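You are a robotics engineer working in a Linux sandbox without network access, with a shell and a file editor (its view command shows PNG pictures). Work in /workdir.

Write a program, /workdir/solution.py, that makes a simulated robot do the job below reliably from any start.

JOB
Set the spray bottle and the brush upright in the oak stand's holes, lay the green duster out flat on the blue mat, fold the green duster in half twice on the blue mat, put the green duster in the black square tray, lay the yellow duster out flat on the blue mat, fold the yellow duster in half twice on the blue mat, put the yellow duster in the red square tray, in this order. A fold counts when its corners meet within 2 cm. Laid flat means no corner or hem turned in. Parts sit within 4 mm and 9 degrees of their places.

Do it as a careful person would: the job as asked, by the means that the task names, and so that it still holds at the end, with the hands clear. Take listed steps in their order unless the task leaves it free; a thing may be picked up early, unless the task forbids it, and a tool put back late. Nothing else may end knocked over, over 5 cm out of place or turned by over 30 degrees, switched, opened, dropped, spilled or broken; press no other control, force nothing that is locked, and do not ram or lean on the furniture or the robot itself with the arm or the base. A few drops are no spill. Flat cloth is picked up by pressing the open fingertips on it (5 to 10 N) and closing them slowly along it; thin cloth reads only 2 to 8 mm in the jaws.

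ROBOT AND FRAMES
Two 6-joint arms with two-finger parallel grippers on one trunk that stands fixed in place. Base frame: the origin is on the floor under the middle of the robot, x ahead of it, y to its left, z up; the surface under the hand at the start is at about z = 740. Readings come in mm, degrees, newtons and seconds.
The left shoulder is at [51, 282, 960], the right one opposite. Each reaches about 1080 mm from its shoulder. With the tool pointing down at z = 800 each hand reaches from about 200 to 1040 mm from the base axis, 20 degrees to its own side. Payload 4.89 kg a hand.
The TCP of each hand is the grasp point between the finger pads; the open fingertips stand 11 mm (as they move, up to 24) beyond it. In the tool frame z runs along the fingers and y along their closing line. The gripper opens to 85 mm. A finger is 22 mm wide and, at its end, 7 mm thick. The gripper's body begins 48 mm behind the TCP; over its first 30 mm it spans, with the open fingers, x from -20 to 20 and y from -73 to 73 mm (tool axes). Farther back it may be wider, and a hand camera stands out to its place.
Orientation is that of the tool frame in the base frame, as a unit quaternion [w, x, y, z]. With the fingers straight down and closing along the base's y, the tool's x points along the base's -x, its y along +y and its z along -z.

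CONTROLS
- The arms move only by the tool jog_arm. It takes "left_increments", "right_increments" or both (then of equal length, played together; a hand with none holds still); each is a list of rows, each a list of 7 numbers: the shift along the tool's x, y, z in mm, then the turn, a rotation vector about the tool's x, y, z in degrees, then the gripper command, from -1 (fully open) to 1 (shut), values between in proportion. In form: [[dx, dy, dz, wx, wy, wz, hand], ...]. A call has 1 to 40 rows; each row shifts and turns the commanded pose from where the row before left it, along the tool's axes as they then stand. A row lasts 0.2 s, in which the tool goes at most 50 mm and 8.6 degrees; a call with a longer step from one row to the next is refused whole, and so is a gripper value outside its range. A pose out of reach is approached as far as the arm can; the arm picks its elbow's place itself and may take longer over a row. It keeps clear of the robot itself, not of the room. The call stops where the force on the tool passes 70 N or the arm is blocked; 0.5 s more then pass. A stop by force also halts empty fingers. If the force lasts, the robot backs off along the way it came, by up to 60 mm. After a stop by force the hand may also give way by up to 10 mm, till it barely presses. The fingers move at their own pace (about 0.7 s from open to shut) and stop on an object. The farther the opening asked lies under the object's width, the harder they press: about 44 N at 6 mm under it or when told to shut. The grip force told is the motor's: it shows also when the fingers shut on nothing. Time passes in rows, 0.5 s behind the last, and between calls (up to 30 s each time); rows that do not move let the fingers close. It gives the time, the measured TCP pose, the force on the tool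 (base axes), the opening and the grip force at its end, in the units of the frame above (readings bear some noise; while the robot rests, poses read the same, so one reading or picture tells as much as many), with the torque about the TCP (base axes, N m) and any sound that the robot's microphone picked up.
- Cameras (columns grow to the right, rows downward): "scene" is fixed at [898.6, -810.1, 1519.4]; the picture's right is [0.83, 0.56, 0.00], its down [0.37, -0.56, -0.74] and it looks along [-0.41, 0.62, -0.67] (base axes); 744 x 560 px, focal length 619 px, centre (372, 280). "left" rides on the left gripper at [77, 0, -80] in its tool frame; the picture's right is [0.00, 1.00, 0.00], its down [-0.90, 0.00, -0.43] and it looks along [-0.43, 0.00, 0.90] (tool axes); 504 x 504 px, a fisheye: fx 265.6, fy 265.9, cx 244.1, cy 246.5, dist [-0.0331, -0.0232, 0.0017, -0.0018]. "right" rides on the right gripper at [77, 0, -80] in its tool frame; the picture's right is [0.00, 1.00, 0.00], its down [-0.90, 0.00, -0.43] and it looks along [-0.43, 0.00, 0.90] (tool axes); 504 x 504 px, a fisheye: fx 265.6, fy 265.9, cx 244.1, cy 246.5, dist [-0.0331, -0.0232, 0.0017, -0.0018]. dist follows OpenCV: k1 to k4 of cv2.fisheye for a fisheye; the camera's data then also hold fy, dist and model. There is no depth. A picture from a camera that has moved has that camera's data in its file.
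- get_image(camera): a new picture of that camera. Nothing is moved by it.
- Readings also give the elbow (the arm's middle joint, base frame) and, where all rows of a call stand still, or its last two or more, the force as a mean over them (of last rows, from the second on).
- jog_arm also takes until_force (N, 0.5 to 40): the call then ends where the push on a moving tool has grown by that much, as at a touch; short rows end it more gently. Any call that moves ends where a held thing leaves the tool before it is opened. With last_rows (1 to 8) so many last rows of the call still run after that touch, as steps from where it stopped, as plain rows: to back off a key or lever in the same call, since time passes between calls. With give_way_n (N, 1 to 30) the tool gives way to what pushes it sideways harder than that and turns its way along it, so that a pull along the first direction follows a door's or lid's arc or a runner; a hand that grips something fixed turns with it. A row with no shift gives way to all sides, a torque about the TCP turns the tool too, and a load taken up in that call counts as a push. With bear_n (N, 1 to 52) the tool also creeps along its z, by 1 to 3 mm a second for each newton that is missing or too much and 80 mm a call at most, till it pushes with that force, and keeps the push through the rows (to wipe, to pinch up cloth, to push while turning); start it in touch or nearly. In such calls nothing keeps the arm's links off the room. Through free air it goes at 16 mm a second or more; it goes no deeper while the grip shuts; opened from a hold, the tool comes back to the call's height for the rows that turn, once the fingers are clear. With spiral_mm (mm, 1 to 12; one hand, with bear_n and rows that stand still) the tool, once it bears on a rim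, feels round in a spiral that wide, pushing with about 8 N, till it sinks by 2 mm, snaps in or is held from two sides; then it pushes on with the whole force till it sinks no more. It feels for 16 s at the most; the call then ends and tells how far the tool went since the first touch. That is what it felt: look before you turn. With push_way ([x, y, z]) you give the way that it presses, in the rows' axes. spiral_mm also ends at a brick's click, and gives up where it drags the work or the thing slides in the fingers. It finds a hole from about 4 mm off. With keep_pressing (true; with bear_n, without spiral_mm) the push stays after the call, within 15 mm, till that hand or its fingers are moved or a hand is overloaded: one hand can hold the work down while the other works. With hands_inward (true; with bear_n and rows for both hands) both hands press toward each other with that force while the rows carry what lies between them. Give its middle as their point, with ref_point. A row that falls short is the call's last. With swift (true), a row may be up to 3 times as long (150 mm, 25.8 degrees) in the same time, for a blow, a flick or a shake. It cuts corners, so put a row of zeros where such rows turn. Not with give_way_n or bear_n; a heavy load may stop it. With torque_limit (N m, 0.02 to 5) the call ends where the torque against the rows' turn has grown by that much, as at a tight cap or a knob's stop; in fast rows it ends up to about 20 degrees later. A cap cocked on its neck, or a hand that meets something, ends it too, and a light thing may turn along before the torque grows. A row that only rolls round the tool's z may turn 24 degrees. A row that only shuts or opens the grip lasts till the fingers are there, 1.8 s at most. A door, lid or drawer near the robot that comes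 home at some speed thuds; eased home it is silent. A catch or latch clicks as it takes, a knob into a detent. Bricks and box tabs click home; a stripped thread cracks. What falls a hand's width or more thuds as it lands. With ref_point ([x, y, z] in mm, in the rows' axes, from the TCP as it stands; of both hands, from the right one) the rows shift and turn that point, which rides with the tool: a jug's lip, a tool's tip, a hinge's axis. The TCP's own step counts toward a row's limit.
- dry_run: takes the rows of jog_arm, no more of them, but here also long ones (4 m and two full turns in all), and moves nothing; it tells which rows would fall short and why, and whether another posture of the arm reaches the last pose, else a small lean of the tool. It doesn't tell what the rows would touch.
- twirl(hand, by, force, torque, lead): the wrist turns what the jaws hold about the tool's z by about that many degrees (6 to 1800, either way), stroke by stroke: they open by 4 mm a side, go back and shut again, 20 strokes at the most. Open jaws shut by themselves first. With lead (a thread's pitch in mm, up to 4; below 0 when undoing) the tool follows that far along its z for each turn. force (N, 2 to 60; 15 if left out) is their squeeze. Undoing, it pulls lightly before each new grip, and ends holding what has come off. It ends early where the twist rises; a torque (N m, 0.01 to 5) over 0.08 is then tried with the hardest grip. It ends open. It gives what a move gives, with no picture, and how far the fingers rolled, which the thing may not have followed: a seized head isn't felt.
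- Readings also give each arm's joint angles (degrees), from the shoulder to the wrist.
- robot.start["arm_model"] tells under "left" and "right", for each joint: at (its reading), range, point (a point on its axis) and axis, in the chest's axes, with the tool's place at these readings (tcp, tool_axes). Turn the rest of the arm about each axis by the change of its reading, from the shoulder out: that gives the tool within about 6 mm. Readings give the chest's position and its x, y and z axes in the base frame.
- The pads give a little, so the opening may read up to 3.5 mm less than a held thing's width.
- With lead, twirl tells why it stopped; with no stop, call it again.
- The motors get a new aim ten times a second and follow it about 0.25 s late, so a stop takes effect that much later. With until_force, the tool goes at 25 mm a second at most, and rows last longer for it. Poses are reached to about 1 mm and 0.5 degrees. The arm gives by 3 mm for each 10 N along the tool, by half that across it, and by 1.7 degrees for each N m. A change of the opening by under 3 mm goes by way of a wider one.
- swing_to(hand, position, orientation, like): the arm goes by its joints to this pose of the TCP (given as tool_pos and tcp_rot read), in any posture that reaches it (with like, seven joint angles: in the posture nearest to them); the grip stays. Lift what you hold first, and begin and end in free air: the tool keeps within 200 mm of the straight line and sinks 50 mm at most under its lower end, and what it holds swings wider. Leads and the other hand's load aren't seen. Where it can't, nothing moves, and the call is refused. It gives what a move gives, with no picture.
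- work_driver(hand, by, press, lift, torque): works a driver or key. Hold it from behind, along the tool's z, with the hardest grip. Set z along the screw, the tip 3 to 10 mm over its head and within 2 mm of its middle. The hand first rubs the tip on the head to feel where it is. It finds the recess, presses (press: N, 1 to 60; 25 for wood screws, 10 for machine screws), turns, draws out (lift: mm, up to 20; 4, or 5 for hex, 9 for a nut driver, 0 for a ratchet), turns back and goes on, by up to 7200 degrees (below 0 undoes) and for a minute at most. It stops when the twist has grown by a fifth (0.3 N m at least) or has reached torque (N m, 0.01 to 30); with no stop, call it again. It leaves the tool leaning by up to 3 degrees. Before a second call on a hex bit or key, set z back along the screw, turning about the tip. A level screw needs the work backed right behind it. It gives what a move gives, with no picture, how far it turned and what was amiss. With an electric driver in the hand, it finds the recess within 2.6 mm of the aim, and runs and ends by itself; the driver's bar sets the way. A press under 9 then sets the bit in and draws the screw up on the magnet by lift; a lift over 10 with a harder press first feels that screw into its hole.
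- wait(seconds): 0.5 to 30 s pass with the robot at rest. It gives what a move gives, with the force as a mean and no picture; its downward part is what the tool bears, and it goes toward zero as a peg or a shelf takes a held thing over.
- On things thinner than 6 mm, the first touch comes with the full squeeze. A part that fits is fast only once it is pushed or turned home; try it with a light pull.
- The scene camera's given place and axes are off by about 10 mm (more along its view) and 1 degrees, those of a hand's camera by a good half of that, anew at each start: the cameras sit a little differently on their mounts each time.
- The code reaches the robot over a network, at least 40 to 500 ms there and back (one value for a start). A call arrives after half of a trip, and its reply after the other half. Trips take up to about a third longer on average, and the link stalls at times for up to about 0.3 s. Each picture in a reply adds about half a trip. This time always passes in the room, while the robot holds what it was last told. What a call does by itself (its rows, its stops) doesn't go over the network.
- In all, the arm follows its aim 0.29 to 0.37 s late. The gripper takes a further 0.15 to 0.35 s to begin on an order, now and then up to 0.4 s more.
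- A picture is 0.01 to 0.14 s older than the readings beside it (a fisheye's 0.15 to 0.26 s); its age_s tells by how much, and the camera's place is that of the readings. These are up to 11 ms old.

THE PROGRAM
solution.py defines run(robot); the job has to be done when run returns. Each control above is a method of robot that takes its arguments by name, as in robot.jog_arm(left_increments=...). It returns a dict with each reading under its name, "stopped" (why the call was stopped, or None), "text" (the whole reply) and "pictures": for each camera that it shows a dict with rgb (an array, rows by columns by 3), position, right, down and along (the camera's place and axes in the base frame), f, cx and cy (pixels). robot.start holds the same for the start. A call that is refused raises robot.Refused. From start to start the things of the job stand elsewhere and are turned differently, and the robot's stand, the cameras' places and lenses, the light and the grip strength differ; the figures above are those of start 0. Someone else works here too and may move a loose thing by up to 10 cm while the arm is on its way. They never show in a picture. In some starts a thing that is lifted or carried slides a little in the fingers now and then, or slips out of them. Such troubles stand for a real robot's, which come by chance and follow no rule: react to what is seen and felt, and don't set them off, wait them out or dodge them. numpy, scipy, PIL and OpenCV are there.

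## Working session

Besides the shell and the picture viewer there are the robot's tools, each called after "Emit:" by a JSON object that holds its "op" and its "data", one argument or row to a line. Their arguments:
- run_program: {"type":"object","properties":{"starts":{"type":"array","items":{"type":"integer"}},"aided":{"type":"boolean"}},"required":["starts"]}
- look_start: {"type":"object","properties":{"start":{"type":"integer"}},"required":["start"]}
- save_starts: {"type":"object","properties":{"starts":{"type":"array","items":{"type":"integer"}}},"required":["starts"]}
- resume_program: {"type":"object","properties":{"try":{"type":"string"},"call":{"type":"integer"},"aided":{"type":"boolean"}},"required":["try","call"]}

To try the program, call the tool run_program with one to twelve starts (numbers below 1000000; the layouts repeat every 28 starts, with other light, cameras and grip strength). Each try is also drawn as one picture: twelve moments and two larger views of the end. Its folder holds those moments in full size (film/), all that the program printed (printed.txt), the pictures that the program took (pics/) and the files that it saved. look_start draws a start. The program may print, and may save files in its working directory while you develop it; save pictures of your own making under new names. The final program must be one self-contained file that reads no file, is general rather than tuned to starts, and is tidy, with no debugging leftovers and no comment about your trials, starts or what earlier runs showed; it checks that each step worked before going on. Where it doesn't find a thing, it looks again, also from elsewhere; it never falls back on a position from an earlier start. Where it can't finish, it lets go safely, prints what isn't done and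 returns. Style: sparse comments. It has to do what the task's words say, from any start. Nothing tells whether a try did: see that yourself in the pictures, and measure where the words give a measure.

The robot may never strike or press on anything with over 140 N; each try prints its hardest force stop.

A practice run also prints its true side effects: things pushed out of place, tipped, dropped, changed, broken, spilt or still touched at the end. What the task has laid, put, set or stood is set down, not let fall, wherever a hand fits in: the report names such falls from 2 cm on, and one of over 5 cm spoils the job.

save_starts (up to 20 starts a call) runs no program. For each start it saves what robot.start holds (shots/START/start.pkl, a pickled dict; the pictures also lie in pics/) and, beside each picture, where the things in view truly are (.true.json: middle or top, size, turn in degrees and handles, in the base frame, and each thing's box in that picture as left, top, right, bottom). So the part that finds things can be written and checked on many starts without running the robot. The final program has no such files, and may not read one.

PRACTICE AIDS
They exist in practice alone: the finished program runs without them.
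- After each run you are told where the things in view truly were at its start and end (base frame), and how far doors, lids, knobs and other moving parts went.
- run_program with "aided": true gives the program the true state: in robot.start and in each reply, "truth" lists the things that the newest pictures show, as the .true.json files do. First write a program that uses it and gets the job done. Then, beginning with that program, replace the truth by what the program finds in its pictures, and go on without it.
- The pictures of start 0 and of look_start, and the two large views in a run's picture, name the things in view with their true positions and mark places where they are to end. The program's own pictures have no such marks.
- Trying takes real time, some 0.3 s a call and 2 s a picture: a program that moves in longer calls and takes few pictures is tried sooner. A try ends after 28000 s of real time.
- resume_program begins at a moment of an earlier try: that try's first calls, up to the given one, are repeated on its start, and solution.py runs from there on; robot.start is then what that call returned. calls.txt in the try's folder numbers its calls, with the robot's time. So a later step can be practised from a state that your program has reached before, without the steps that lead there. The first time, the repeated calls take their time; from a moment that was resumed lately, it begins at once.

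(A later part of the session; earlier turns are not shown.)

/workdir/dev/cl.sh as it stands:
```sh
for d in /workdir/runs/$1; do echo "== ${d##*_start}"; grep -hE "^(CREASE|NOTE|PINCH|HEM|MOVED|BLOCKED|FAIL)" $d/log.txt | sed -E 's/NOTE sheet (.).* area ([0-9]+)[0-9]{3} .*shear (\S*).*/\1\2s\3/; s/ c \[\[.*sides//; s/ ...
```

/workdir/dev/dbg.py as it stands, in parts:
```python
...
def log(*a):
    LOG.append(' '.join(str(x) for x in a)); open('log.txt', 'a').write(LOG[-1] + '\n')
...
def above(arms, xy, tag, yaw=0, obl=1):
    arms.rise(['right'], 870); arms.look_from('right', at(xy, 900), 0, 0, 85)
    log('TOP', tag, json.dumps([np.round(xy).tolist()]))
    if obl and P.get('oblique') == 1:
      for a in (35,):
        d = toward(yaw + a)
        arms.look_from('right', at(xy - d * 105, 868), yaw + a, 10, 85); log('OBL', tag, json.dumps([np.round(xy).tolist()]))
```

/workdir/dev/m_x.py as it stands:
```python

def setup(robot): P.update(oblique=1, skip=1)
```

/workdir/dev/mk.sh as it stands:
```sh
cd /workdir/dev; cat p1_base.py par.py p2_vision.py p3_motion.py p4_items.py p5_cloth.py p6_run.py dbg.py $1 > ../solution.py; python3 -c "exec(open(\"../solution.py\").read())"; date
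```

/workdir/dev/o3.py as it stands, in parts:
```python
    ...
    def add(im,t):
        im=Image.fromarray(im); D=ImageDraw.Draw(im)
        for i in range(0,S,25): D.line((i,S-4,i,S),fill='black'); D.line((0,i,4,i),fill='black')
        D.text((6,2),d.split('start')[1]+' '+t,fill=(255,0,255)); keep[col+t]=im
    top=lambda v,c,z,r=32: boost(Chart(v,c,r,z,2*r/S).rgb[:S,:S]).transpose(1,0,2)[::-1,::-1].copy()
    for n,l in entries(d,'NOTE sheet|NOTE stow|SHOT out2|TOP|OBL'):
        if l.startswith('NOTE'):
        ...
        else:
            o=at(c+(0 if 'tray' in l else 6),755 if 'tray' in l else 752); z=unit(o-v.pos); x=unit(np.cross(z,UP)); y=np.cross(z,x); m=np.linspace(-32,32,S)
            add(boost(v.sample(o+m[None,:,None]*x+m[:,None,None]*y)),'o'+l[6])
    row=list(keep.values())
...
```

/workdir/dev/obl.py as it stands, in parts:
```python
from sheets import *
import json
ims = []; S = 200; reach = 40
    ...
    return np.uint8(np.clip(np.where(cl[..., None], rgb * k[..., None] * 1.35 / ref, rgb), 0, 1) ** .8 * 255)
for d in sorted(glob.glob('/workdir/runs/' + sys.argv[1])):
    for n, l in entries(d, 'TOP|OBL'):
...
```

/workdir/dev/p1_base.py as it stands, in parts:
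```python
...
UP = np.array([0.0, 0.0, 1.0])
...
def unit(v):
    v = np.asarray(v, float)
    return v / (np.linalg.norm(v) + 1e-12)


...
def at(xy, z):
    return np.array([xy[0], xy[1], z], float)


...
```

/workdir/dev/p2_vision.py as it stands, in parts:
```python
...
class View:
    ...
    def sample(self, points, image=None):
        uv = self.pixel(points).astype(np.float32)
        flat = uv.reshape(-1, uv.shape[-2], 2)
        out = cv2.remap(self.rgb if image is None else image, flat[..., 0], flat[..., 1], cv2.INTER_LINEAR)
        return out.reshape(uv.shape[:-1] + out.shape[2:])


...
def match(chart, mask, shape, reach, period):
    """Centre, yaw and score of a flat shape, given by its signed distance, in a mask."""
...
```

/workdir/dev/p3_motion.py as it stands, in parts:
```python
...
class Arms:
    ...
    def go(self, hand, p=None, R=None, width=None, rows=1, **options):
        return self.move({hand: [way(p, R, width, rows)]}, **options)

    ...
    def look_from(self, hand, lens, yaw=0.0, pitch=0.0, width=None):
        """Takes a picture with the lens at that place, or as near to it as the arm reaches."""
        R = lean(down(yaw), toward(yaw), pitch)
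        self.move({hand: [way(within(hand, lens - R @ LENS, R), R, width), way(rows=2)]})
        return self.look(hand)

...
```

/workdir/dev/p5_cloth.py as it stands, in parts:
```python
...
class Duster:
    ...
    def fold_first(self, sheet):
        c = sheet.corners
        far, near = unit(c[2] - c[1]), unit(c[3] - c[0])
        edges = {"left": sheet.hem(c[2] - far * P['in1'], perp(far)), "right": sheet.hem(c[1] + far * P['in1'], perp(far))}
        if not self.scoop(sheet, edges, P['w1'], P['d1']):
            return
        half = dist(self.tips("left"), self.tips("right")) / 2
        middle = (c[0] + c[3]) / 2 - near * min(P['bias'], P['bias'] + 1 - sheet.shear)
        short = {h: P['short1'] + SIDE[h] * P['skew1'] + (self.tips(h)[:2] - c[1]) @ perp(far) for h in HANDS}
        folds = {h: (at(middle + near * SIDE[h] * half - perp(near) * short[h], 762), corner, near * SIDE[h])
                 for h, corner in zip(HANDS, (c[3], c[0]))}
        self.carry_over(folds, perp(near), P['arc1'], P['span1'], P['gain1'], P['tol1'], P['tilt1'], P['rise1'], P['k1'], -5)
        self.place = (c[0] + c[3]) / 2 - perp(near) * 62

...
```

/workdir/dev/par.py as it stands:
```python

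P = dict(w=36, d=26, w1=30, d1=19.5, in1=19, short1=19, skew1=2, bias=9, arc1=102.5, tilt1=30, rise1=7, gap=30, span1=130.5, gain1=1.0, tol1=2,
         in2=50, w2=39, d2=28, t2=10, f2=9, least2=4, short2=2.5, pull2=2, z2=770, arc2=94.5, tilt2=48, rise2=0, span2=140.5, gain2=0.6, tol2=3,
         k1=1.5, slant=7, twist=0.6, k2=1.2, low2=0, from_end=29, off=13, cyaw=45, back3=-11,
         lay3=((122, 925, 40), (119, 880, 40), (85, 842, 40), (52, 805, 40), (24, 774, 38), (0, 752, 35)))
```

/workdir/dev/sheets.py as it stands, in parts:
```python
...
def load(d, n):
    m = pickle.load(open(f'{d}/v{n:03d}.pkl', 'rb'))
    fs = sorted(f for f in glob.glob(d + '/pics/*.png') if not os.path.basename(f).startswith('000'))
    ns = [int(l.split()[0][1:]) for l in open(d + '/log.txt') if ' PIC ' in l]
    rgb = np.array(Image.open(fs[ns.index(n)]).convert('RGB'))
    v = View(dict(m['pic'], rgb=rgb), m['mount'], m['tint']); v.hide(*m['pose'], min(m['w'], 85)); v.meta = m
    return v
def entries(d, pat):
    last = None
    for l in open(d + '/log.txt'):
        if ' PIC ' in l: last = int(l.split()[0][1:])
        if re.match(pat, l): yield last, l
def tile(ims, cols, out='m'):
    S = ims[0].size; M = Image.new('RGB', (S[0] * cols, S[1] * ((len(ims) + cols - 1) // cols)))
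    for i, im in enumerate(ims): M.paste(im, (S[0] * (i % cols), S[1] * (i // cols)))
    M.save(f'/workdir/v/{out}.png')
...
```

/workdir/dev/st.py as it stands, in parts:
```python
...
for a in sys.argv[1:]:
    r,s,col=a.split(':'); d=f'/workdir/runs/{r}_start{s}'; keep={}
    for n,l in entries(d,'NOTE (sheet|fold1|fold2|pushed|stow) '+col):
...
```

```bash
cd /workdir/dev; python3 o3.py '047*'; sh cl.sh '047*' '^(h|MOV)'
```

```text
== 56
g48s-2|p[4.8,7.7]|g64s-1|p[5.0,3.9]|g66s-2|p[3.2,3.5]|e0.0t0 [-8 -3] [1.5 -4.6]|fold1 [119 266 125 264] A332 |p[6.5]|e0.0t0 [-4] [2.7]|fold2 [124 140 131 131] A176 |pushed [123 138 130 124] A173 |p[10.8] stow [142 136 140 125] A190 
y45s-9|y45s-9|p[3.0,5.9]|y64s-8|p[4.1,4.2]|y64s9|p[4.2,5.2]|y65s-9|p[3.8,3.3]|e0.0t0 [-5 -5] [0.5 -2.4]|fold1 [128 267 127 260] A330 |p[6.5]|e0.0t0 [-3] [1.6]|fold2 [124 139 129 132] A175 |pushed [124 138 127 121] A169 |p[12.9] stow [136 131 135 122] A180 
== 57
g48s-2|p[6.6]|g54s37|p[7.0,4.4]|g53s-28|p[7.3,4.3]|g65s-3|p[5.1,6.7]|e0.0t0 [-6 2] [7.5 2.7]|e5.1t0 [-5 1] [7.7 0.4]|e7.8t0 [-4 0] [4.7 -4.7]|fold1 [119 271 132 255] A339 |p[8.3]|e0.0t0 [-1] [-5.1]|fold2 [123 135 130 127] A171 |pushed [118 134 126 116] A165 |p[12.3] stow [140 129 131 121] A185 
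y45s-12|p[5.8]|y60s-1|p[3.8,5.1]|y64s-3|p[4.4,4.1]|y65s2|p[6.8,5.7]|y65s-5|p[2.8,6.4]|e0.0t0 [-2 -3] [7.4 0.6]|e4.0t0 [-2 -3] [3.8 -0.4]|fold1 [120 267 129 256] A329 |p[6.9]|e0.0t0 [-3] [5.7]|e3.4t0 [-3] [0.6]|fold2 [126 135 130 129] A170 |pushed [122 133 128 123] A166 |p[11.9] stow [134 129 131 123] A175 
== 59
g48s-2|p[5.6,4.5]|g65s-3|p[5.7,6.8]|e0.0t0 [-7 -1] [1 -0.8]|fold1 [120 264 120 266] A329 |p[6.5]|e0.0t0 [-5] [2.6]|fold2 [124 140 131 131] A176 |pushed [122 138 129 123] A169 |p[12.4] stow [144 138 134 122] A188 
y45s-13|p[7.6]|y61s-3|p[3.7,3.5]|y63s-6|p[4.0,4.5]|y65s5|p[6.8,3.7]|y65s-5|p[3.2,6.4]|e0.0t0 [-3 -1] [0.4 -1.2]|fold1 [125 267 128 256] A327 |p[6.9]|e0.0t0 [-3] [3.6]|e2.1t0 [-3] [2.2]|fold2 [125 135 130 131] A172 |pushed [126 134 129 118] A168 |p[14.7] stow [133 133 131 124] A178 
== 61
g49s-2|g49s-3|p[3.8,8.3]|g64s-1|p[4.3,6.3]|g66s-1|p[2.8,5.6]|e0.0t0 [-3 -3] [2.5 -2]|fold1 [121 266 129 260] A332 |p[6.8]|e0.0t0 [-6] [2.5]|fold2 [124 140 132 132] A174 |pushed [121 137 129 122] A168 |p[12.1] stow [145 137 138 123] A188 
y45s-9|y45s-10|p[8.2,4.1]|y54s4|p[6.0,7.1]|y65s5|p[5.1,6.2]|y65s-8|p[5.1,5.1]|e0.0t0 [-2 -7] [-1.5 0.1]|fold1 [130 269 126 259] A331 |p[8.8]|e0.0t0 [-4] [1.8]|fold2 [127 137 129 133] A177 |pushed [130 136 127 117] A170 |p[14.0] stow [139 131 128 130] A182 
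== 68
g49s-3|g49s-3|p[3.6,3.9]|g65s-3|p[4.4,4.4]|g66s-1|p[5.9,5.0]|e0.0t0 [-3 -2] [4.5 -4.5]|fold1 [118 269 131 258] A335 |p[8.4]|e0.0t0 [-3] [-7.3]|fold2 [126 137 131 132] A175 |pushed [124 136 128 122] A169 |p[12.2] stow [138 133 132 123] A185 
y45s-8|p[3.9]|y61s-2|p[3.1,7.0]|y64s-4|p[4.2,7.7]|y66s2|p[5.1,4.7]|e0.0t0 [-9 2] [5.6 -3.6]|e1.0t1 [-10 4] [1.5 -2.7]|fold1 [123 272 130 257] A338 |p[8.5]|e0.0t0 [-8] [-3.3]|fold2 [128 132 128 121] A172 |pushed [126 133 122 112] A164 |p[10.9] stow [133 129 118 124] A172 
== 73
g49s-3|g49s-3|p[4.2,8.3]|g64s-1|p[5.7,6.1]|g66s-4|p[5.1,4.7]|e0.0t0 [-6 -1] [0.5 -1.4]|fold1 [121 267 128 261] A332 |p[6.7]|e0.0t0 [-4] [3.5]|e2.1t0 [-3] [0]|fold2 [126 139 131 133] A176 |pushed [122 137 130 122] A169 |p[11.6] stow [140 136 137 125] A188 
y45s-10|p[6.6]|y62s2|p[3.6,5.1]|y64s-5|p[5.2,3.9]|e0.0t0 [-2 -2] [1 0.4]|fold1 [123 268 126 255] A326 |p[7.3]|e0.0t0 [-3] [6.7]|e4.0t0 [-2] [-1.4]|fold2 [128 130 133 127] A170 |pushed [130 132 130 114] A165 |p[12.8] stow [134 128 129 128] A175 
```

View /workdir/v/m.png

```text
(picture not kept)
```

```bash
cd /workdir/dev; cat > tri.py <<'E'
from sheets import *
import json
exec(open('obl.py').read().split('for d in')[0].split('import json')[1])
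S=300; ims=[]; meta=[]
for a in sys.argv[1:]:
    r,s,col=a.split(':')[:3]; w=(a.split(':')+['(mat|tray)'])[3]; d=f'/workdir/runs/{r}_start{s}'; keep={}
    for n,l in entries(d,f'(TOP|OBL) {col} {w}'):
        v=load(d,n); c=np.array(json.loads(l[l.index('[['):]))[0]
        o=at(c+6,754) if 'mat' in l else at(c+[4,-2],757)
        z=unit(o-v.pos); x=unit(np.cross(z,UP if l[0]=='O' else [1,0,0])); y=np.cross(z,x); m=np.linspace(-25,25,S)
        g=v.sample(o+m[None,:,None]*x+m[:,None,None]*y); g=(g/np.percentile(g,97)).clip(0,1)**0.6
        im=Image.fromarray(np.uint8(g*255)); ImageDraw.Draw(im).text((4,2),a+' '+l[:10],fill=(255,0,255)); keep[l[:9]]=(im,(v.pos,o,x,y))
    for im,mt in keep.values(): ims.append(im); meta.append(mt)
tile(ims,6); pickle.dump(meta,open('tri.pkl','wb'))
E
cat > tri2.py <<'E'
import pickle,sys,numpy as np,itertools
meta=pickle.load(open('/workdir/dev/tri.pkl','rb')); S=300
def ray(u,v):
    p,o,x,y=meta[int(v//S)*6+int(u//S)]; d=o+((u%S)/(S-1)*50-25)*x+((v%S)/(S-1)*50-25)*y-p; return p,d/np.linalg.norm(d)
for line in sys.stdin:
    tag,*q=line.split(); q=np.array(q,float).reshape(-1,4); P=[]
    for a in q:
        (p,d),(r,e)=ray(*a[:2]),ray(*a[2:]); t=np.linalg.lstsq(np.c_[d,-e],r-p,rcond=None)[0]; P.append(((p+t[0]*d+r+t[1]*e)/2,np.linalg.norm(p+t[0]*d-r-t[1]*e)))
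    print(tag,[(np.round(p-[*P[0][0][:2],0]).tolist(),round(float(e),1)) for p,e in P],'3D',[round(float(np.linalg.norm(a[0]-b[0]))) for a,b in itertools.combinations(P,2)])
E
python3 tri.py 047:56:y 047:61:y 047:59:y 047:56:g 047:61:g 047:68:g
```

```text
(no output)
```

View /workdir/v/m.png

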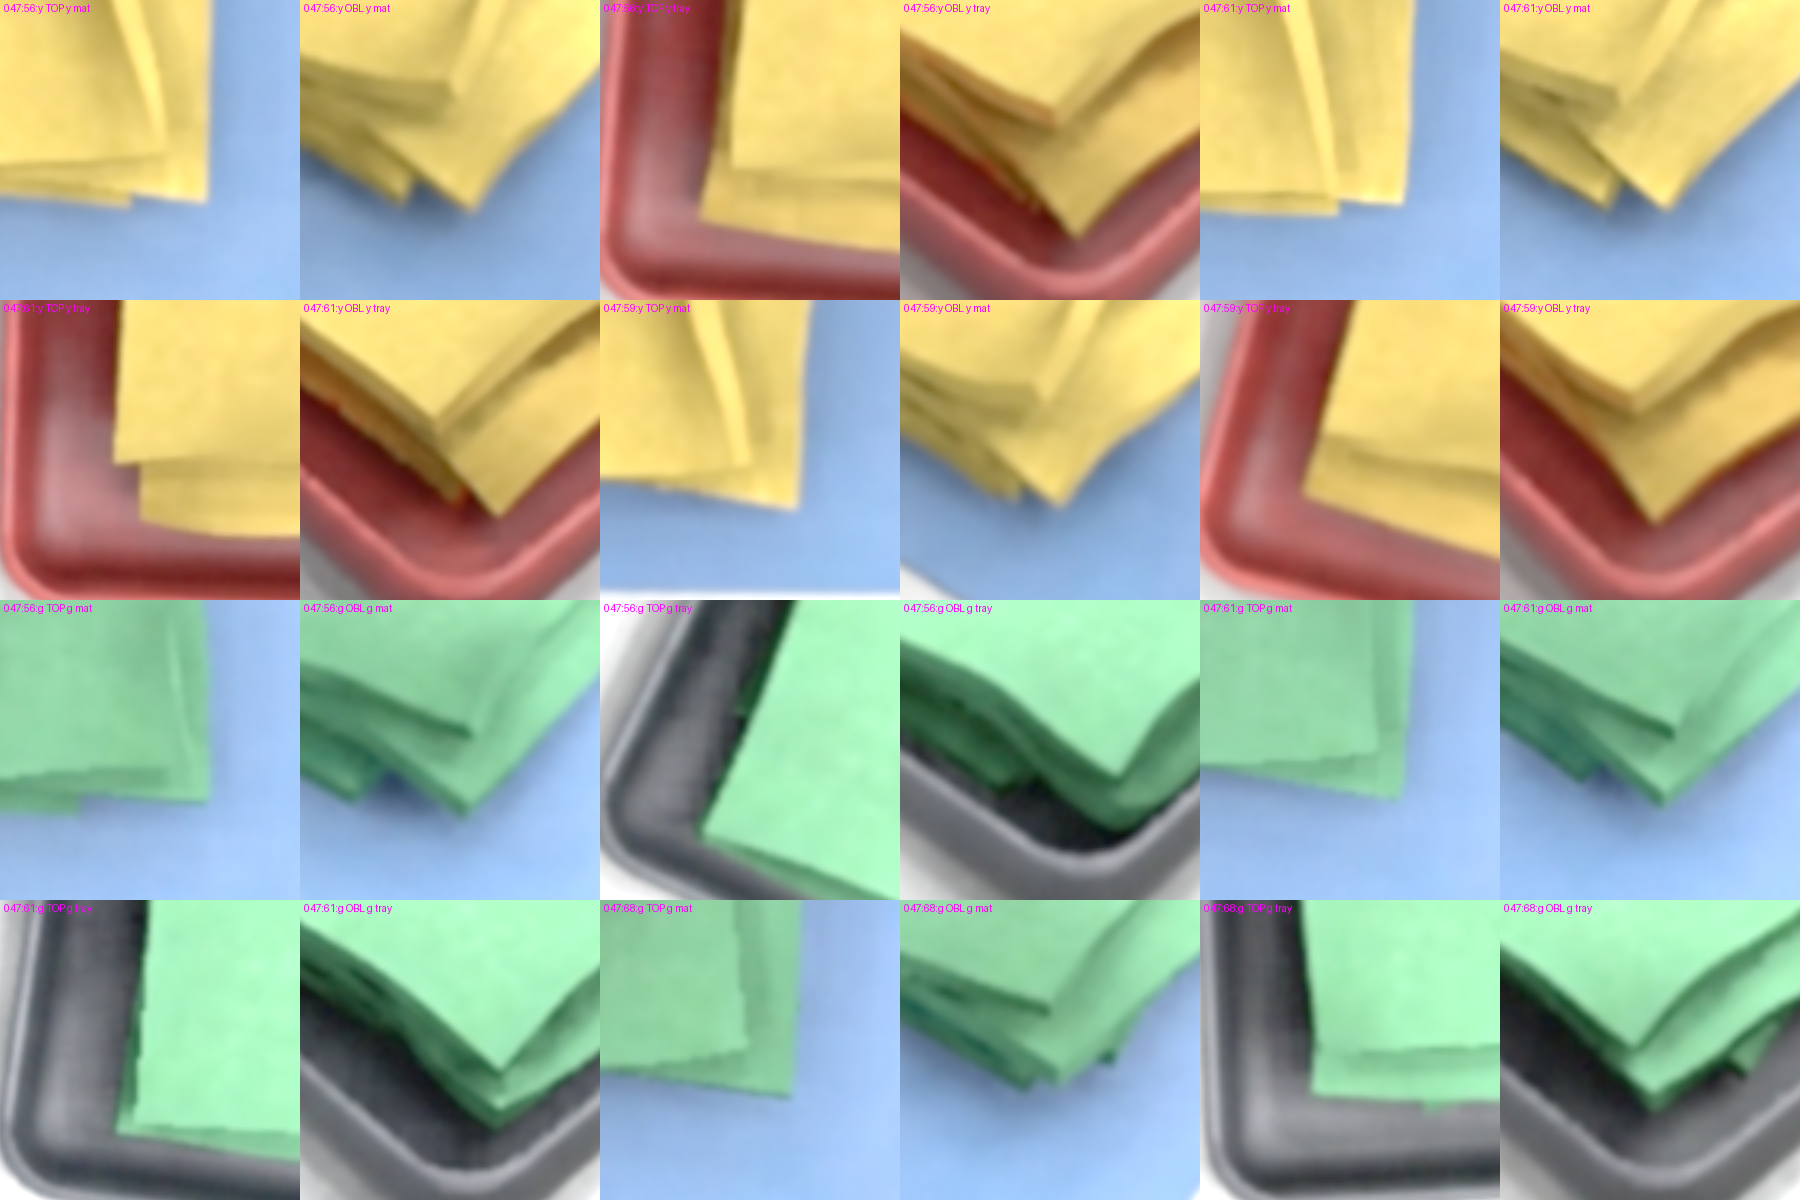

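```bash
cd /workdir/dev; python3 tri2.py <<'E'
56ymat 163 152 452 95 207 200 471 203 129 205 403 192
56ytray 733 166 1053 116 701 217 1077 232
61ymat 1335 192 1617 100 1403 203 1666 203 1338 213 1608 198
61ytray 115 462 438 428 140 519 499 512
59ymat 750 463 1036 397 797 509 1060 498
56gmat 196 765 470 733 208 800 466 810 78 811 354 795
61gmat 1378 753 1673 731 1400 796 1662 797
68gmat 746 1048 1048 1009 791 1097 1057 1077
E
```

```text
56ymat [([0.0, 0.0, 768.0], 0.6), ([-7.0, -8.0, 754.0], 0.3), ([-8.0, 5.0, 750.0], 0.1)] 3D [17, 20, 13]
56ytray [([0.0, 0.0, 769.0], 0.1), ([-8.0, 4.0, 751.0], 0.3)] 3D [20]
61ymat [([0.0, 0.0, 769.0], 0.1), ([-2.0, -11.0, 755.0], 0.6), ([-4.0, 0.0, 750.0], 1.3)] 3D [18, 19, 12]
61ytray [([0.0, 0.0, 767.0], 0.8), ([-10.0, -4.0, 752.0], 0.4)] 3D [18]
59ymat [([0.0, 0.0, 768.0], 1.7), ([-7.0, -8.0, 756.0], 0.9)] 3D [16]
56gmat [([0.0, 0.0, 763.0], 1.1), ([-5.0, -3.0, 752.0], 1.0), ([-7.0, 19.0, 745.0], 0.3)] 3D [13, 28, 23]
61gmat [([0.0, 0.0, 762.0], 0.0), ([-7.0, -3.0, 755.0], 0.3)] 3D [11]
68gmat [([0.0, 0.0, 763.0], 0.2), ([-8.0, -7.0, 758.0], 0.0)] 3D [12]
```

```bash
cd /workdir/dev; cat > nr.py <<'E'
import glob,re,sys,numpy as np
for d in sorted(glob.glob('/workdir/runs/'+sys.argv[1])):
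    C={}; cr=''
    for l in open(d+'/log.txt'):
        m=re.match(r'NOTE (sheet|fold1|fold2) (\w+) c (\[\[.*?\]\])',l)
        if l.startswith('CREASE'): cr=l.strip()[7:]
        if m:
            C[m[1]]=np.array(eval(m[3]),float)
            if m[1]=='fold2' and 'fold1' in C:
                s=C['sheet']; u=s[0]-s[3]; u/=np.linalg.norm(u); f=lambda p:round((p-s[0])@u)
                print(d[-11:].replace('_start',':'),m[2][0],'NL',f(s[3]),'| f1 right',f(C['fold1'][0]),'left',f(C['fold1'][3]),'| f2 right',f(C['fold2'][0]),'crease',f(C['fold2'][3]),'|',cr)
E
python3 nr.py '04[67]*' | sort -k2,2 -s
```

```text
046:18 g NL -260 | f1 right 10 left -257 | f2 right 8 crease -124 | e3.2t0 [-5] [-1.5]
046:25 g NL -261 | f1 right 9 left -259 | f2 right 11 crease -120 | e0.0t0 [-4] [1.5]
046:28 g NL -255 | f1 right -2 left -254 | f2 right 7 crease -127 | e0.0t0 [0] [0.7]
046:33 g NL -256 | f1 right 9 left -246 | f2 right 9 crease -126 | e0.0t0 [-2] [-8.1]
046:41 g NL -259 | f1 right 9 left -249 | f2 right 14 crease -119 | e0.0t0 [0] [-3.5]
046:45 g NL -255 | f1 right 7 left -248 | f2 right 4 crease -126 | e0.0t0 [-2] [-3.4]
047:56 g NL -260 | f1 right 12 left -252 | f2 right 15 crease -116 | e0.0t0 [-4] [2.7]
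047:57 g NL -255 | f1 right 8 left -247 | f2 right 3 crease -125 | e0.0t0 [-1] [-5.1]
047:59 g NL -259 | f1 right 9 left -257 | f2 right 12 crease -119 | e0.0t0 [-5] [2.6]
047:61 g NL -259 | f1 right 12 left -248 | f2 right 14 crease -118 | e0.0t0 [-6] [2.5]
047:68 g NL -261 | f1 right 12 left -245 | f2 right 7 crease -125 | e0.0t0 [-3] [-7.3]
047:73 g NL -260 | f1 right 12 left -250 | f2 right 12 crease -121 | e2.1t0 [-3] [0.]
046:18 y NL -257 | f1 right 7 left -254 | f2 right 4 crease -125 | e2.7t0 [-5] [2.]
046:25 y NL -257 | f1 right 9 left -249 | f2 right 8 crease -120 | e2.8t0 [-4] [2.7]
046:28 y NL -255 | f1 right 8 left -251 | f2 right 3 crease -125 | e2.5t0 [-3] [-1.8]
046:33 y NL -258 | f1 right 11 left -249 | f2 right 16 crease -115 | e0.0t0 [-3] [-2.3]
046:41 y NL -256 | f1 right 7 left -250 | f2 right 11 crease -119 | e0.0t0 [-3] [0.6]
046:45 y NL -257 | f1 right 5 left -254 | f2 right 7 crease -121 | e0.0t0 [-3] [1.6]
047:56 y NL -256 | f1 right 10 left -251 | f2 right 19 crease -114 | e0.0t0 [-3] [1.6]
047:57 y NL -257 | f1 right 7 left -249 | f2 right 7 crease -123 | e3.4t0 [-3] [0.6]
047:59 y NL -257 | f1 right 4 left -252 | f2 right 9 crease -123 | e2.1t0 [-3] [2.2]
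047:61 y NL -258 | f1 right 2 left -257 | f2 right 0 crease -133 | e0.0t0 [-4] [1.8]
047:68 y NL -259 | f1 right 7 left -250 | f2 right -7 crease -128 | e0.0t0 [-8] [-3.3]
047:73 y NL -257 | f1 right 4 left -251 | f2 right -1 crease -129 | e4.0t0 [-2] [-1.4]
```

```bash
cd /workdir/dev; python3 - <<'E'
s=open('p5_cloth.py').read()
s=s.replace("min(P['bias'], P['bias'] + 1 - sheet.shear)","(P['bias'][self.colour] + min(0, 1 - sheet.shear))")
open('p5_cloth.py','w').write(s)
s=open('par.py').read()
s=s.replace("bias=9","bias=dict(green=7.5, yellow=9.5)").replace("short2=2.5","short2=6").replace("span2=140.5","span2=142.5").replace("skew1=2","skew1=3")
open('par.py','w').write(s)
s=open('dbg.py').read()
s=s.replace("    if obl and P.get('oblique') == 1:","""    if 'mat' in tag:
        arms.look_from('right', at(xy + [-75, 8], 850), 0, 55, 85); arms.look_from('right', at(xy + [-75, 8], 781), 0, 55, 85); log('LOW', tag, json.dumps([np.round(xy).tolist()]))
        arms.go('right', arms.aim['right'][0] + UP * 80)
    elif obl and P.get('oblique') == 1:""")
open('dbg.py','w').write(s)
s=open('o3.py').read()
s=s.replace("TOP|OBL'","TOP|OBL|LOW'").replace("        else:\n            o=at(c+(0","""        elif l[0]=='L':
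            m=np.linspace(-32,32,S); g=v.sample(at(c+[0,8],756)+m[None,:,None]*[0,-1,0]+m[:,None,None]*[0,0,-1]); add(np.uint8((g/np.percentile(g,97)).clip(0,1)**0.7*255),'low')
        else:
            o=at(c+(0""")
open('o3.py','w').write(s)
E
sh mk.sh m_x.py
```

```text
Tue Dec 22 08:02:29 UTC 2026
```

Emit:
{"op": "run_program", "data": {
  "starts": [56,61,68,59,60,63]
}}

```text
start 56: the program ran to its end; ended at 583 s after 279 calls; force stops 0; side effects: none; picture: runs/048_start56/film.png
truly, at the start (base frame, mm): oak stand middle [600.0, -470.0, 756.0], turned 178.0 degrees; spray bottle middle [474.0, -480.0, 790.0], turned -56.0 degrees; dusting brush middle [416.0, -438.0, 780.0], turned -108.0 degrees; green duster middle [512.0, 360.0, 751.0]; blue mat top [635.0, 45.0, 742.0], turned -90.0 degrees; duster tray black top [513.0, -275.0, 744.0], turned -26.0 degrees; yellow duster middle [791.0, 385.0, 753.0]; duster tray red top [757.0, -238.0, 744.0], turned -95.0 degrees; square tray middle [513.0, -275.0, 750.0], turned -26.0 degrees; square tray middle [757.0, -238.0, 750.0], turned -95.0 degrees
truly, at the end (base frame, mm): oak stand middle [600.0, -470.0, 756.0], turned 178.0 degrees; spray bottle middle [474.0, -480.0, 790.0], turned -56.0 degrees; dusting brush middle [416.0, -438.0, 780.0], turned -108.0 degrees; green duster middle [513.0, -270.0, 756.0]; blue mat top [635.0, 45.0, 742.0], turned -90.0 degrees; duster tray black top [513.0, -275.0, 744.0], turned -26.0 degrees; yellow duster middle [756.0, -233.0, 757.0]; duster tray red top [757.0, -237.0, 744.0], turned -95.0 degrees; square tray middle [513.0, -275.0, 750.0], turned -26.0 degrees

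start 61: the program ran to its end; ended at 581 s after 262 calls; force stops 0; side effects: none; picture: runs/048_start61/film.png
truly, at the start (base frame, mm): oak stand middle [559.0, -497.0, 756.0], turned 85.0 degrees; spray bottle middle [799.0, -458.0, 790.0], turned 27.0 degrees; dusting brush middle [659.0, -470.0, 780.0], turned -172.0 degrees; green duster middle [558.0, 307.0, 751.0]; blue mat top [685.0, -5.0, 742.0], turned -90.0 degrees; duster tray black top [565.0, -316.0, 744.0], turned -98.0 degrees; yellow duster middle [822.0, 361.0, 753.0]; duster tray red top [780.0, -290.0, 744.0], turned -92.0 degrees; square tray middle [565.0, -316.0, 750.0], turned -98.0 degrees; square tray middle [780.0, -290.0, 750.0], turned -92.0 degrees
truly, at the end (base frame, mm): oak stand middle [559.0, -497.0, 756.0], turned 85.0 degrees; spray bottle middle [799.0, -458.0, 790.0], turned 27.0 degrees; dusting brush middle [659.0, -470.0, 780.0], turned -172.0 degrees; green duster middle [568.0, -315.0, 757.0]; blue mat top [685.0, -5.0, 742.0], turned -90.0 degrees; duster tray black top [565.0, -316.0, 744.0], turned -98.0 degrees; yellow duster middle [781.0, -290.0, 757.0]; duster tray red top [780.0, -290.0, 744.0], turned -92.0 degrees; square tray middle [565.0, -316.0, 750.0], turned -98.0 degrees

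start 68: the program ran to its end; ended at 562 s after 241 calls; force stops 0; side effects: none; picture: runs/048_start68/film.png
truly, at the start (base frame, mm): oak stand middle [897.0, -408.0, 756.0], turned 159.0 degrees; spray bottle middle [737.0, -453.0, 790.0], turned -26.0 degrees; dusting brush middle [661.0, -470.0, 780.0], turned 59.0 degrees; green duster middle [615.0, 381.0, 751.0]; blue mat top [735.0, 45.0, 742.0], turned -90.0 degrees; duster tray black top [616.0, -261.0, 744.0], turned -87.0 degrees; yellow duster middle [874.0, 402.0, 753.0]; duster tray red top [870.0, -240.0, 744.0], turned -78.0 degrees
truly, at the end (base frame, mm): oak stand middle [897.0, -408.0, 756.0], turned 159.0 degrees; spray bottle middle [737.0, -453.0, 790.0], turned -26.0 degrees; dusting brush middle [661.0, -470.0, 780.0], turned 59.0 degrees; green duster middle [617.0, -257.0, 757.0]; blue mat top [735.0, 45.0, 742.0], turned -90.0 degrees; duster tray black top [616.0, -261.0, 744.0], turned -87.0 degrees; yellow duster middle [868.0, -236.0, 757.0]; duster tray red top [869.0, -240.0, 744.0], turned -78.0 degrees; square tray middle [616.0, -261.0, 750.0], turned -87.0 degrees

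start 59: the program ran to its end; ended at 556 s after 254 calls; force stops 0; side effects: none; picture: runs/048_start59/film.png
truly, at the start (base frame, mm): oak stand middle [765.0, -453.0, 756.0], turned 174.0 degrees; spray bottle middle [628.0, -413.0, 790.0], turned 136.0 degrees; dusting brush middle [762.0, -379.0, 780.0], turned -47.0 degrees; green duster middle [672.0, 395.0, 751.0]; blue mat top [785.0, 45.0, 742.0], turned -90.0 degrees; duster tray black top [679.0, -232.0, 744.0], turned -89.0 degrees; yellow duster middle [955.0, 356.0, 753.0]; duster tray red top [915.0, -266.0, 744.0], turned -104.0 degrees; square tray middle [679.0, -232.0, 750.0], turned -89.0 degrees
truly, at the end (base frame, mm): oak stand middle [765.0, -453.0, 756.0], turned 174.0 degrees; spray bottle middle [628.0, -413.0, 790.0], turned 136.0 degrees; dusting brush middle [762.0, -379.0, 780.0], turned -47.0 degrees; green duster middle [678.0, -226.0, 756.0]; blue mat top [785.0, 45.0, 742.0], turned -90.0 degrees; duster tray black top [679.0, -232.0, 744.0], turned -89.0 degrees; yellow duster middle [915.0, -259.0, 757.0]; duster tray red top [915.0, -266.0, 744.0], turned -104.0 degrees

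start 60: the program ran to its end; ended at 432 s after 219 calls; force stops 0; side effects: none; picture: runs/048_start60/film.png
truly, at the start (base frame, mm): oak stand middle [584.0, -511.0, 756.0], turned 58.0 degrees; spray bottle middle [810.0, -506.0, 790.0], turned -33.0 degrees; dusting brush middle [495.0, -424.0, 780.0], turned -86.0 degrees; green duster middle [571.0, 325.0, 751.0]; blue mat top [685.0, -5.0, 742.0], turned -90.0 degrees; duster tray black top [591.0, -280.0, 744.0], turned -91.0 degrees; yellow duster middle [864.0, 349.0, 753.0]; duster tray red top [817.0, -304.0, 744.0], turned -105.0 degrees; square tray middle [591.0, -280.0, 750.0], turned -91.0 degrees; square tray middle [817.0, -304.0, 750.0], turned -105.0 degrees
truly, at the end (base frame, mm): oak stand middle [584.0, -511.0, 756.0], turned 58.0 degrees; spray bottle middle [810.0, -506.0, 790.0], turned -33.0 degrees; dusting brush middle [495.0, -424.0, 780.0], turned -86.0 degrees; green duster middle [591.0, -275.0, 757.0]; blue mat top [685.0, -5.0, 742.0], turned -90.0 degrees; duster tray black top [591.0, -280.0, 744.0], turned -91.0 degrees; yellow duster middle [817.0, -301.0, 757.0]; duster tray red top [817.0, -303.0, 744.0], turned -105.0 degrees; square tray middle [591.0, -280.0, 750.0], turned -91.0 degrees

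start 63: the program ran to its end; ended at 476 s after 207 calls; force stops 0; side effects: none; picture: runs/048_start63/film.png
truly, at the start (base frame, mm): oak stand middle [687.0, -396.0, 756.0], turned 169.0 degrees; spray bottle middle [885.0, -476.0, 790.0], turned 158.0 degrees; dusting brush middle [790.0, -460.0, 780.0], turned -69.0 degrees; green duster middle [675.0, 397.0, 751.0]; blue mat top [785.0, 45.0, 742.0], turned -90.0 degrees; duster tray black top [692.0, -232.0, 744.0], turned -88.0 degrees; yellow duster middle [906.0, 411.0, 753.0]; duster tray red top [913.0, -264.0, 744.0], turned -79.0 degrees; square tray middle [692.0, -232.0, 750.0], turned -88.0 degrees; square tray middle [913.0, -264.0, 750.0], turned -79.0 degrees
truly, at the end (base frame, mm): oak stand middle [687.0, -396.0, 756.0], turned 169.0 degrees; spray bottle middle [885.0, -476.0, 790.0], turned 158.0 degrees; dusting brush middle [790.0, -460.0, 780.0], turned -69.0 degrees; green duster middle [691.0, -223.0, 756.0]; blue mat top [785.0, 45.0, 742.0], turned -90.0 degrees; duster tray black top [692.0, -232.0, 744.0], turned -88.0 degrees; yellow duster middle [916.0, -259.0, 756.0]; duster tray red top [913.0, -264.0, 744.0], turned -79.0 degrees
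```

```bash
cd /workdir/dev; python3 o3.py '048*'; python3 nr.py '048*'; grep -c BLOCKED ../runs/048*/log.txt
```

```text
048:56 g NL -260 | f1 right 11 left -248 | f2 right -6 crease -138 | e0.0t0 [-5] [-5.5]
048:56 y NL -259 | f1 right 6 left -252 | f2 right 0 crease -129 | e1.9t0 [-3] [-1.7]
048:59 g NL -261 | f1 right 6 left -258 | f2 right -3 crease -134 | e0.0t0 [-3] [-1.8]
048:59 y NL -257 | f1 right 8 left -249 | f2 right 13 crease -118 | e0.0t0 [-2] [3.]
048:60 g NL -262 | f1 right 7 left -255 | f2 right -5 crease -137 | e0.0t0 [-4] [-4.]
048:60 y NL -257 | f1 right 8 left -251 | f2 right 10 crease -120 | e0.0t0 [-3] [-1.5]
048:61 g NL -259 | f1 right 11 left -250 | f2 right 8 crease -124 | e0.0t0 [-3] [-0.9]
048:61 y NL -259 | f1 right 3 left -255 | f2 right 5 crease -126 | e4.0t0 [-2] [1.8]
048:63 g NL -260 | f1 right 8 left -259 | f2 right 7 crease -123 | e0.0t0 [-3] [-0.5]
048:63 y NL -257 | f1 right 12 left -246 | f2 right -2 crease -131 | e0.0t0 [-11] [-1.1]
048:68 g NL -260 | f1 right 9 left -258 | f2 right -5 crease -138 | e0.0t0 [-4] [-3.8]
048:68 y NL -256 | f1 right 7 left -252 | f2 right 5 crease -122 | e0.0t0 [1] [-1.7]
../runs/048_start56/log.txt:0
../runs/048_start59/log.txt:0
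../runs/048_start60/log.txt:0
../runs/048_start61/log.txt:0
../runs/048_start63/log.txt:0
../runs/048_start68/log.txt:0
```

View /workdir/v/m.png

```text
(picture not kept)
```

```bash
cd /workdir/dev; sed -i 's/green=7.5, yellow=9.5/green=6.5, yellow=8/; s/short2=6/short2=6.5/' par.py; python3 - <<'E'
import glob,re
n=0
for d in sorted(glob.glob('/workdir/runs/0*')):
    try: L=open(d+'/log.txt').read().splitlines()
    except: continue
    H=[l.split() for l in L if l.startswith('HOLD')]
    if not H: continue
    n+=1
    sl=max(float(h[1]) for h in H); lost=sum(float(h[3])<8 for h in H); fail=[l for l in L if l.startswith('FAIL')]; snd=[l[l.index('SOUND'):][:70] for l in L if 'SOUND' in l]
    if sl>4 or lost or fail or snd: print(d[14:],'slide',sl,'lost',lost,fail,snd[:2])
print(n)
E
grep -h "BLOCKED" ../runs/0[34]*/log.txt | sed -E 's/row [0-9]+//' | sort | uniq -c
```

```text
027_start14 slide 0.0 lost 0 ['FAIL the brush was not found'] []
027_start4 slide 23.0 lost 0 [] []
028_start28 slide 1.0 lost 0 ['FAIL the brush was not found'] []
028_start30 slide 25.0 lost 0 [] []
028_start31 slide 1.0 lost 0 ['FAIL the brush was not found'] []
028_start33 slide 1.0 lost 0 ['FAIL the green duster does not lie flat'] []
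028_start34 slide 1.0 lost 0 ['FAIL the brush was not found'] []
028_start37 slide 0.0 lost 0 ['FAIL the brush was not found'] []
036_start38 slide 30.0 lost 0 [] []
036_start41 slide 5.0 lost 0 [] []
036_start43 slide 11.0 lost 0 [] []
047_start73 slide 32.0 lost 0 [] []
30
      2 BLOCKED stopped in  (left hand): the held thing left the tool; the commanded pose is now the measured one
      3 BLOCKED stopped in  (right hand): the held thing left the tool; the commanded pose is now the measured one
      1 BLOCKED the right hand fell short
```

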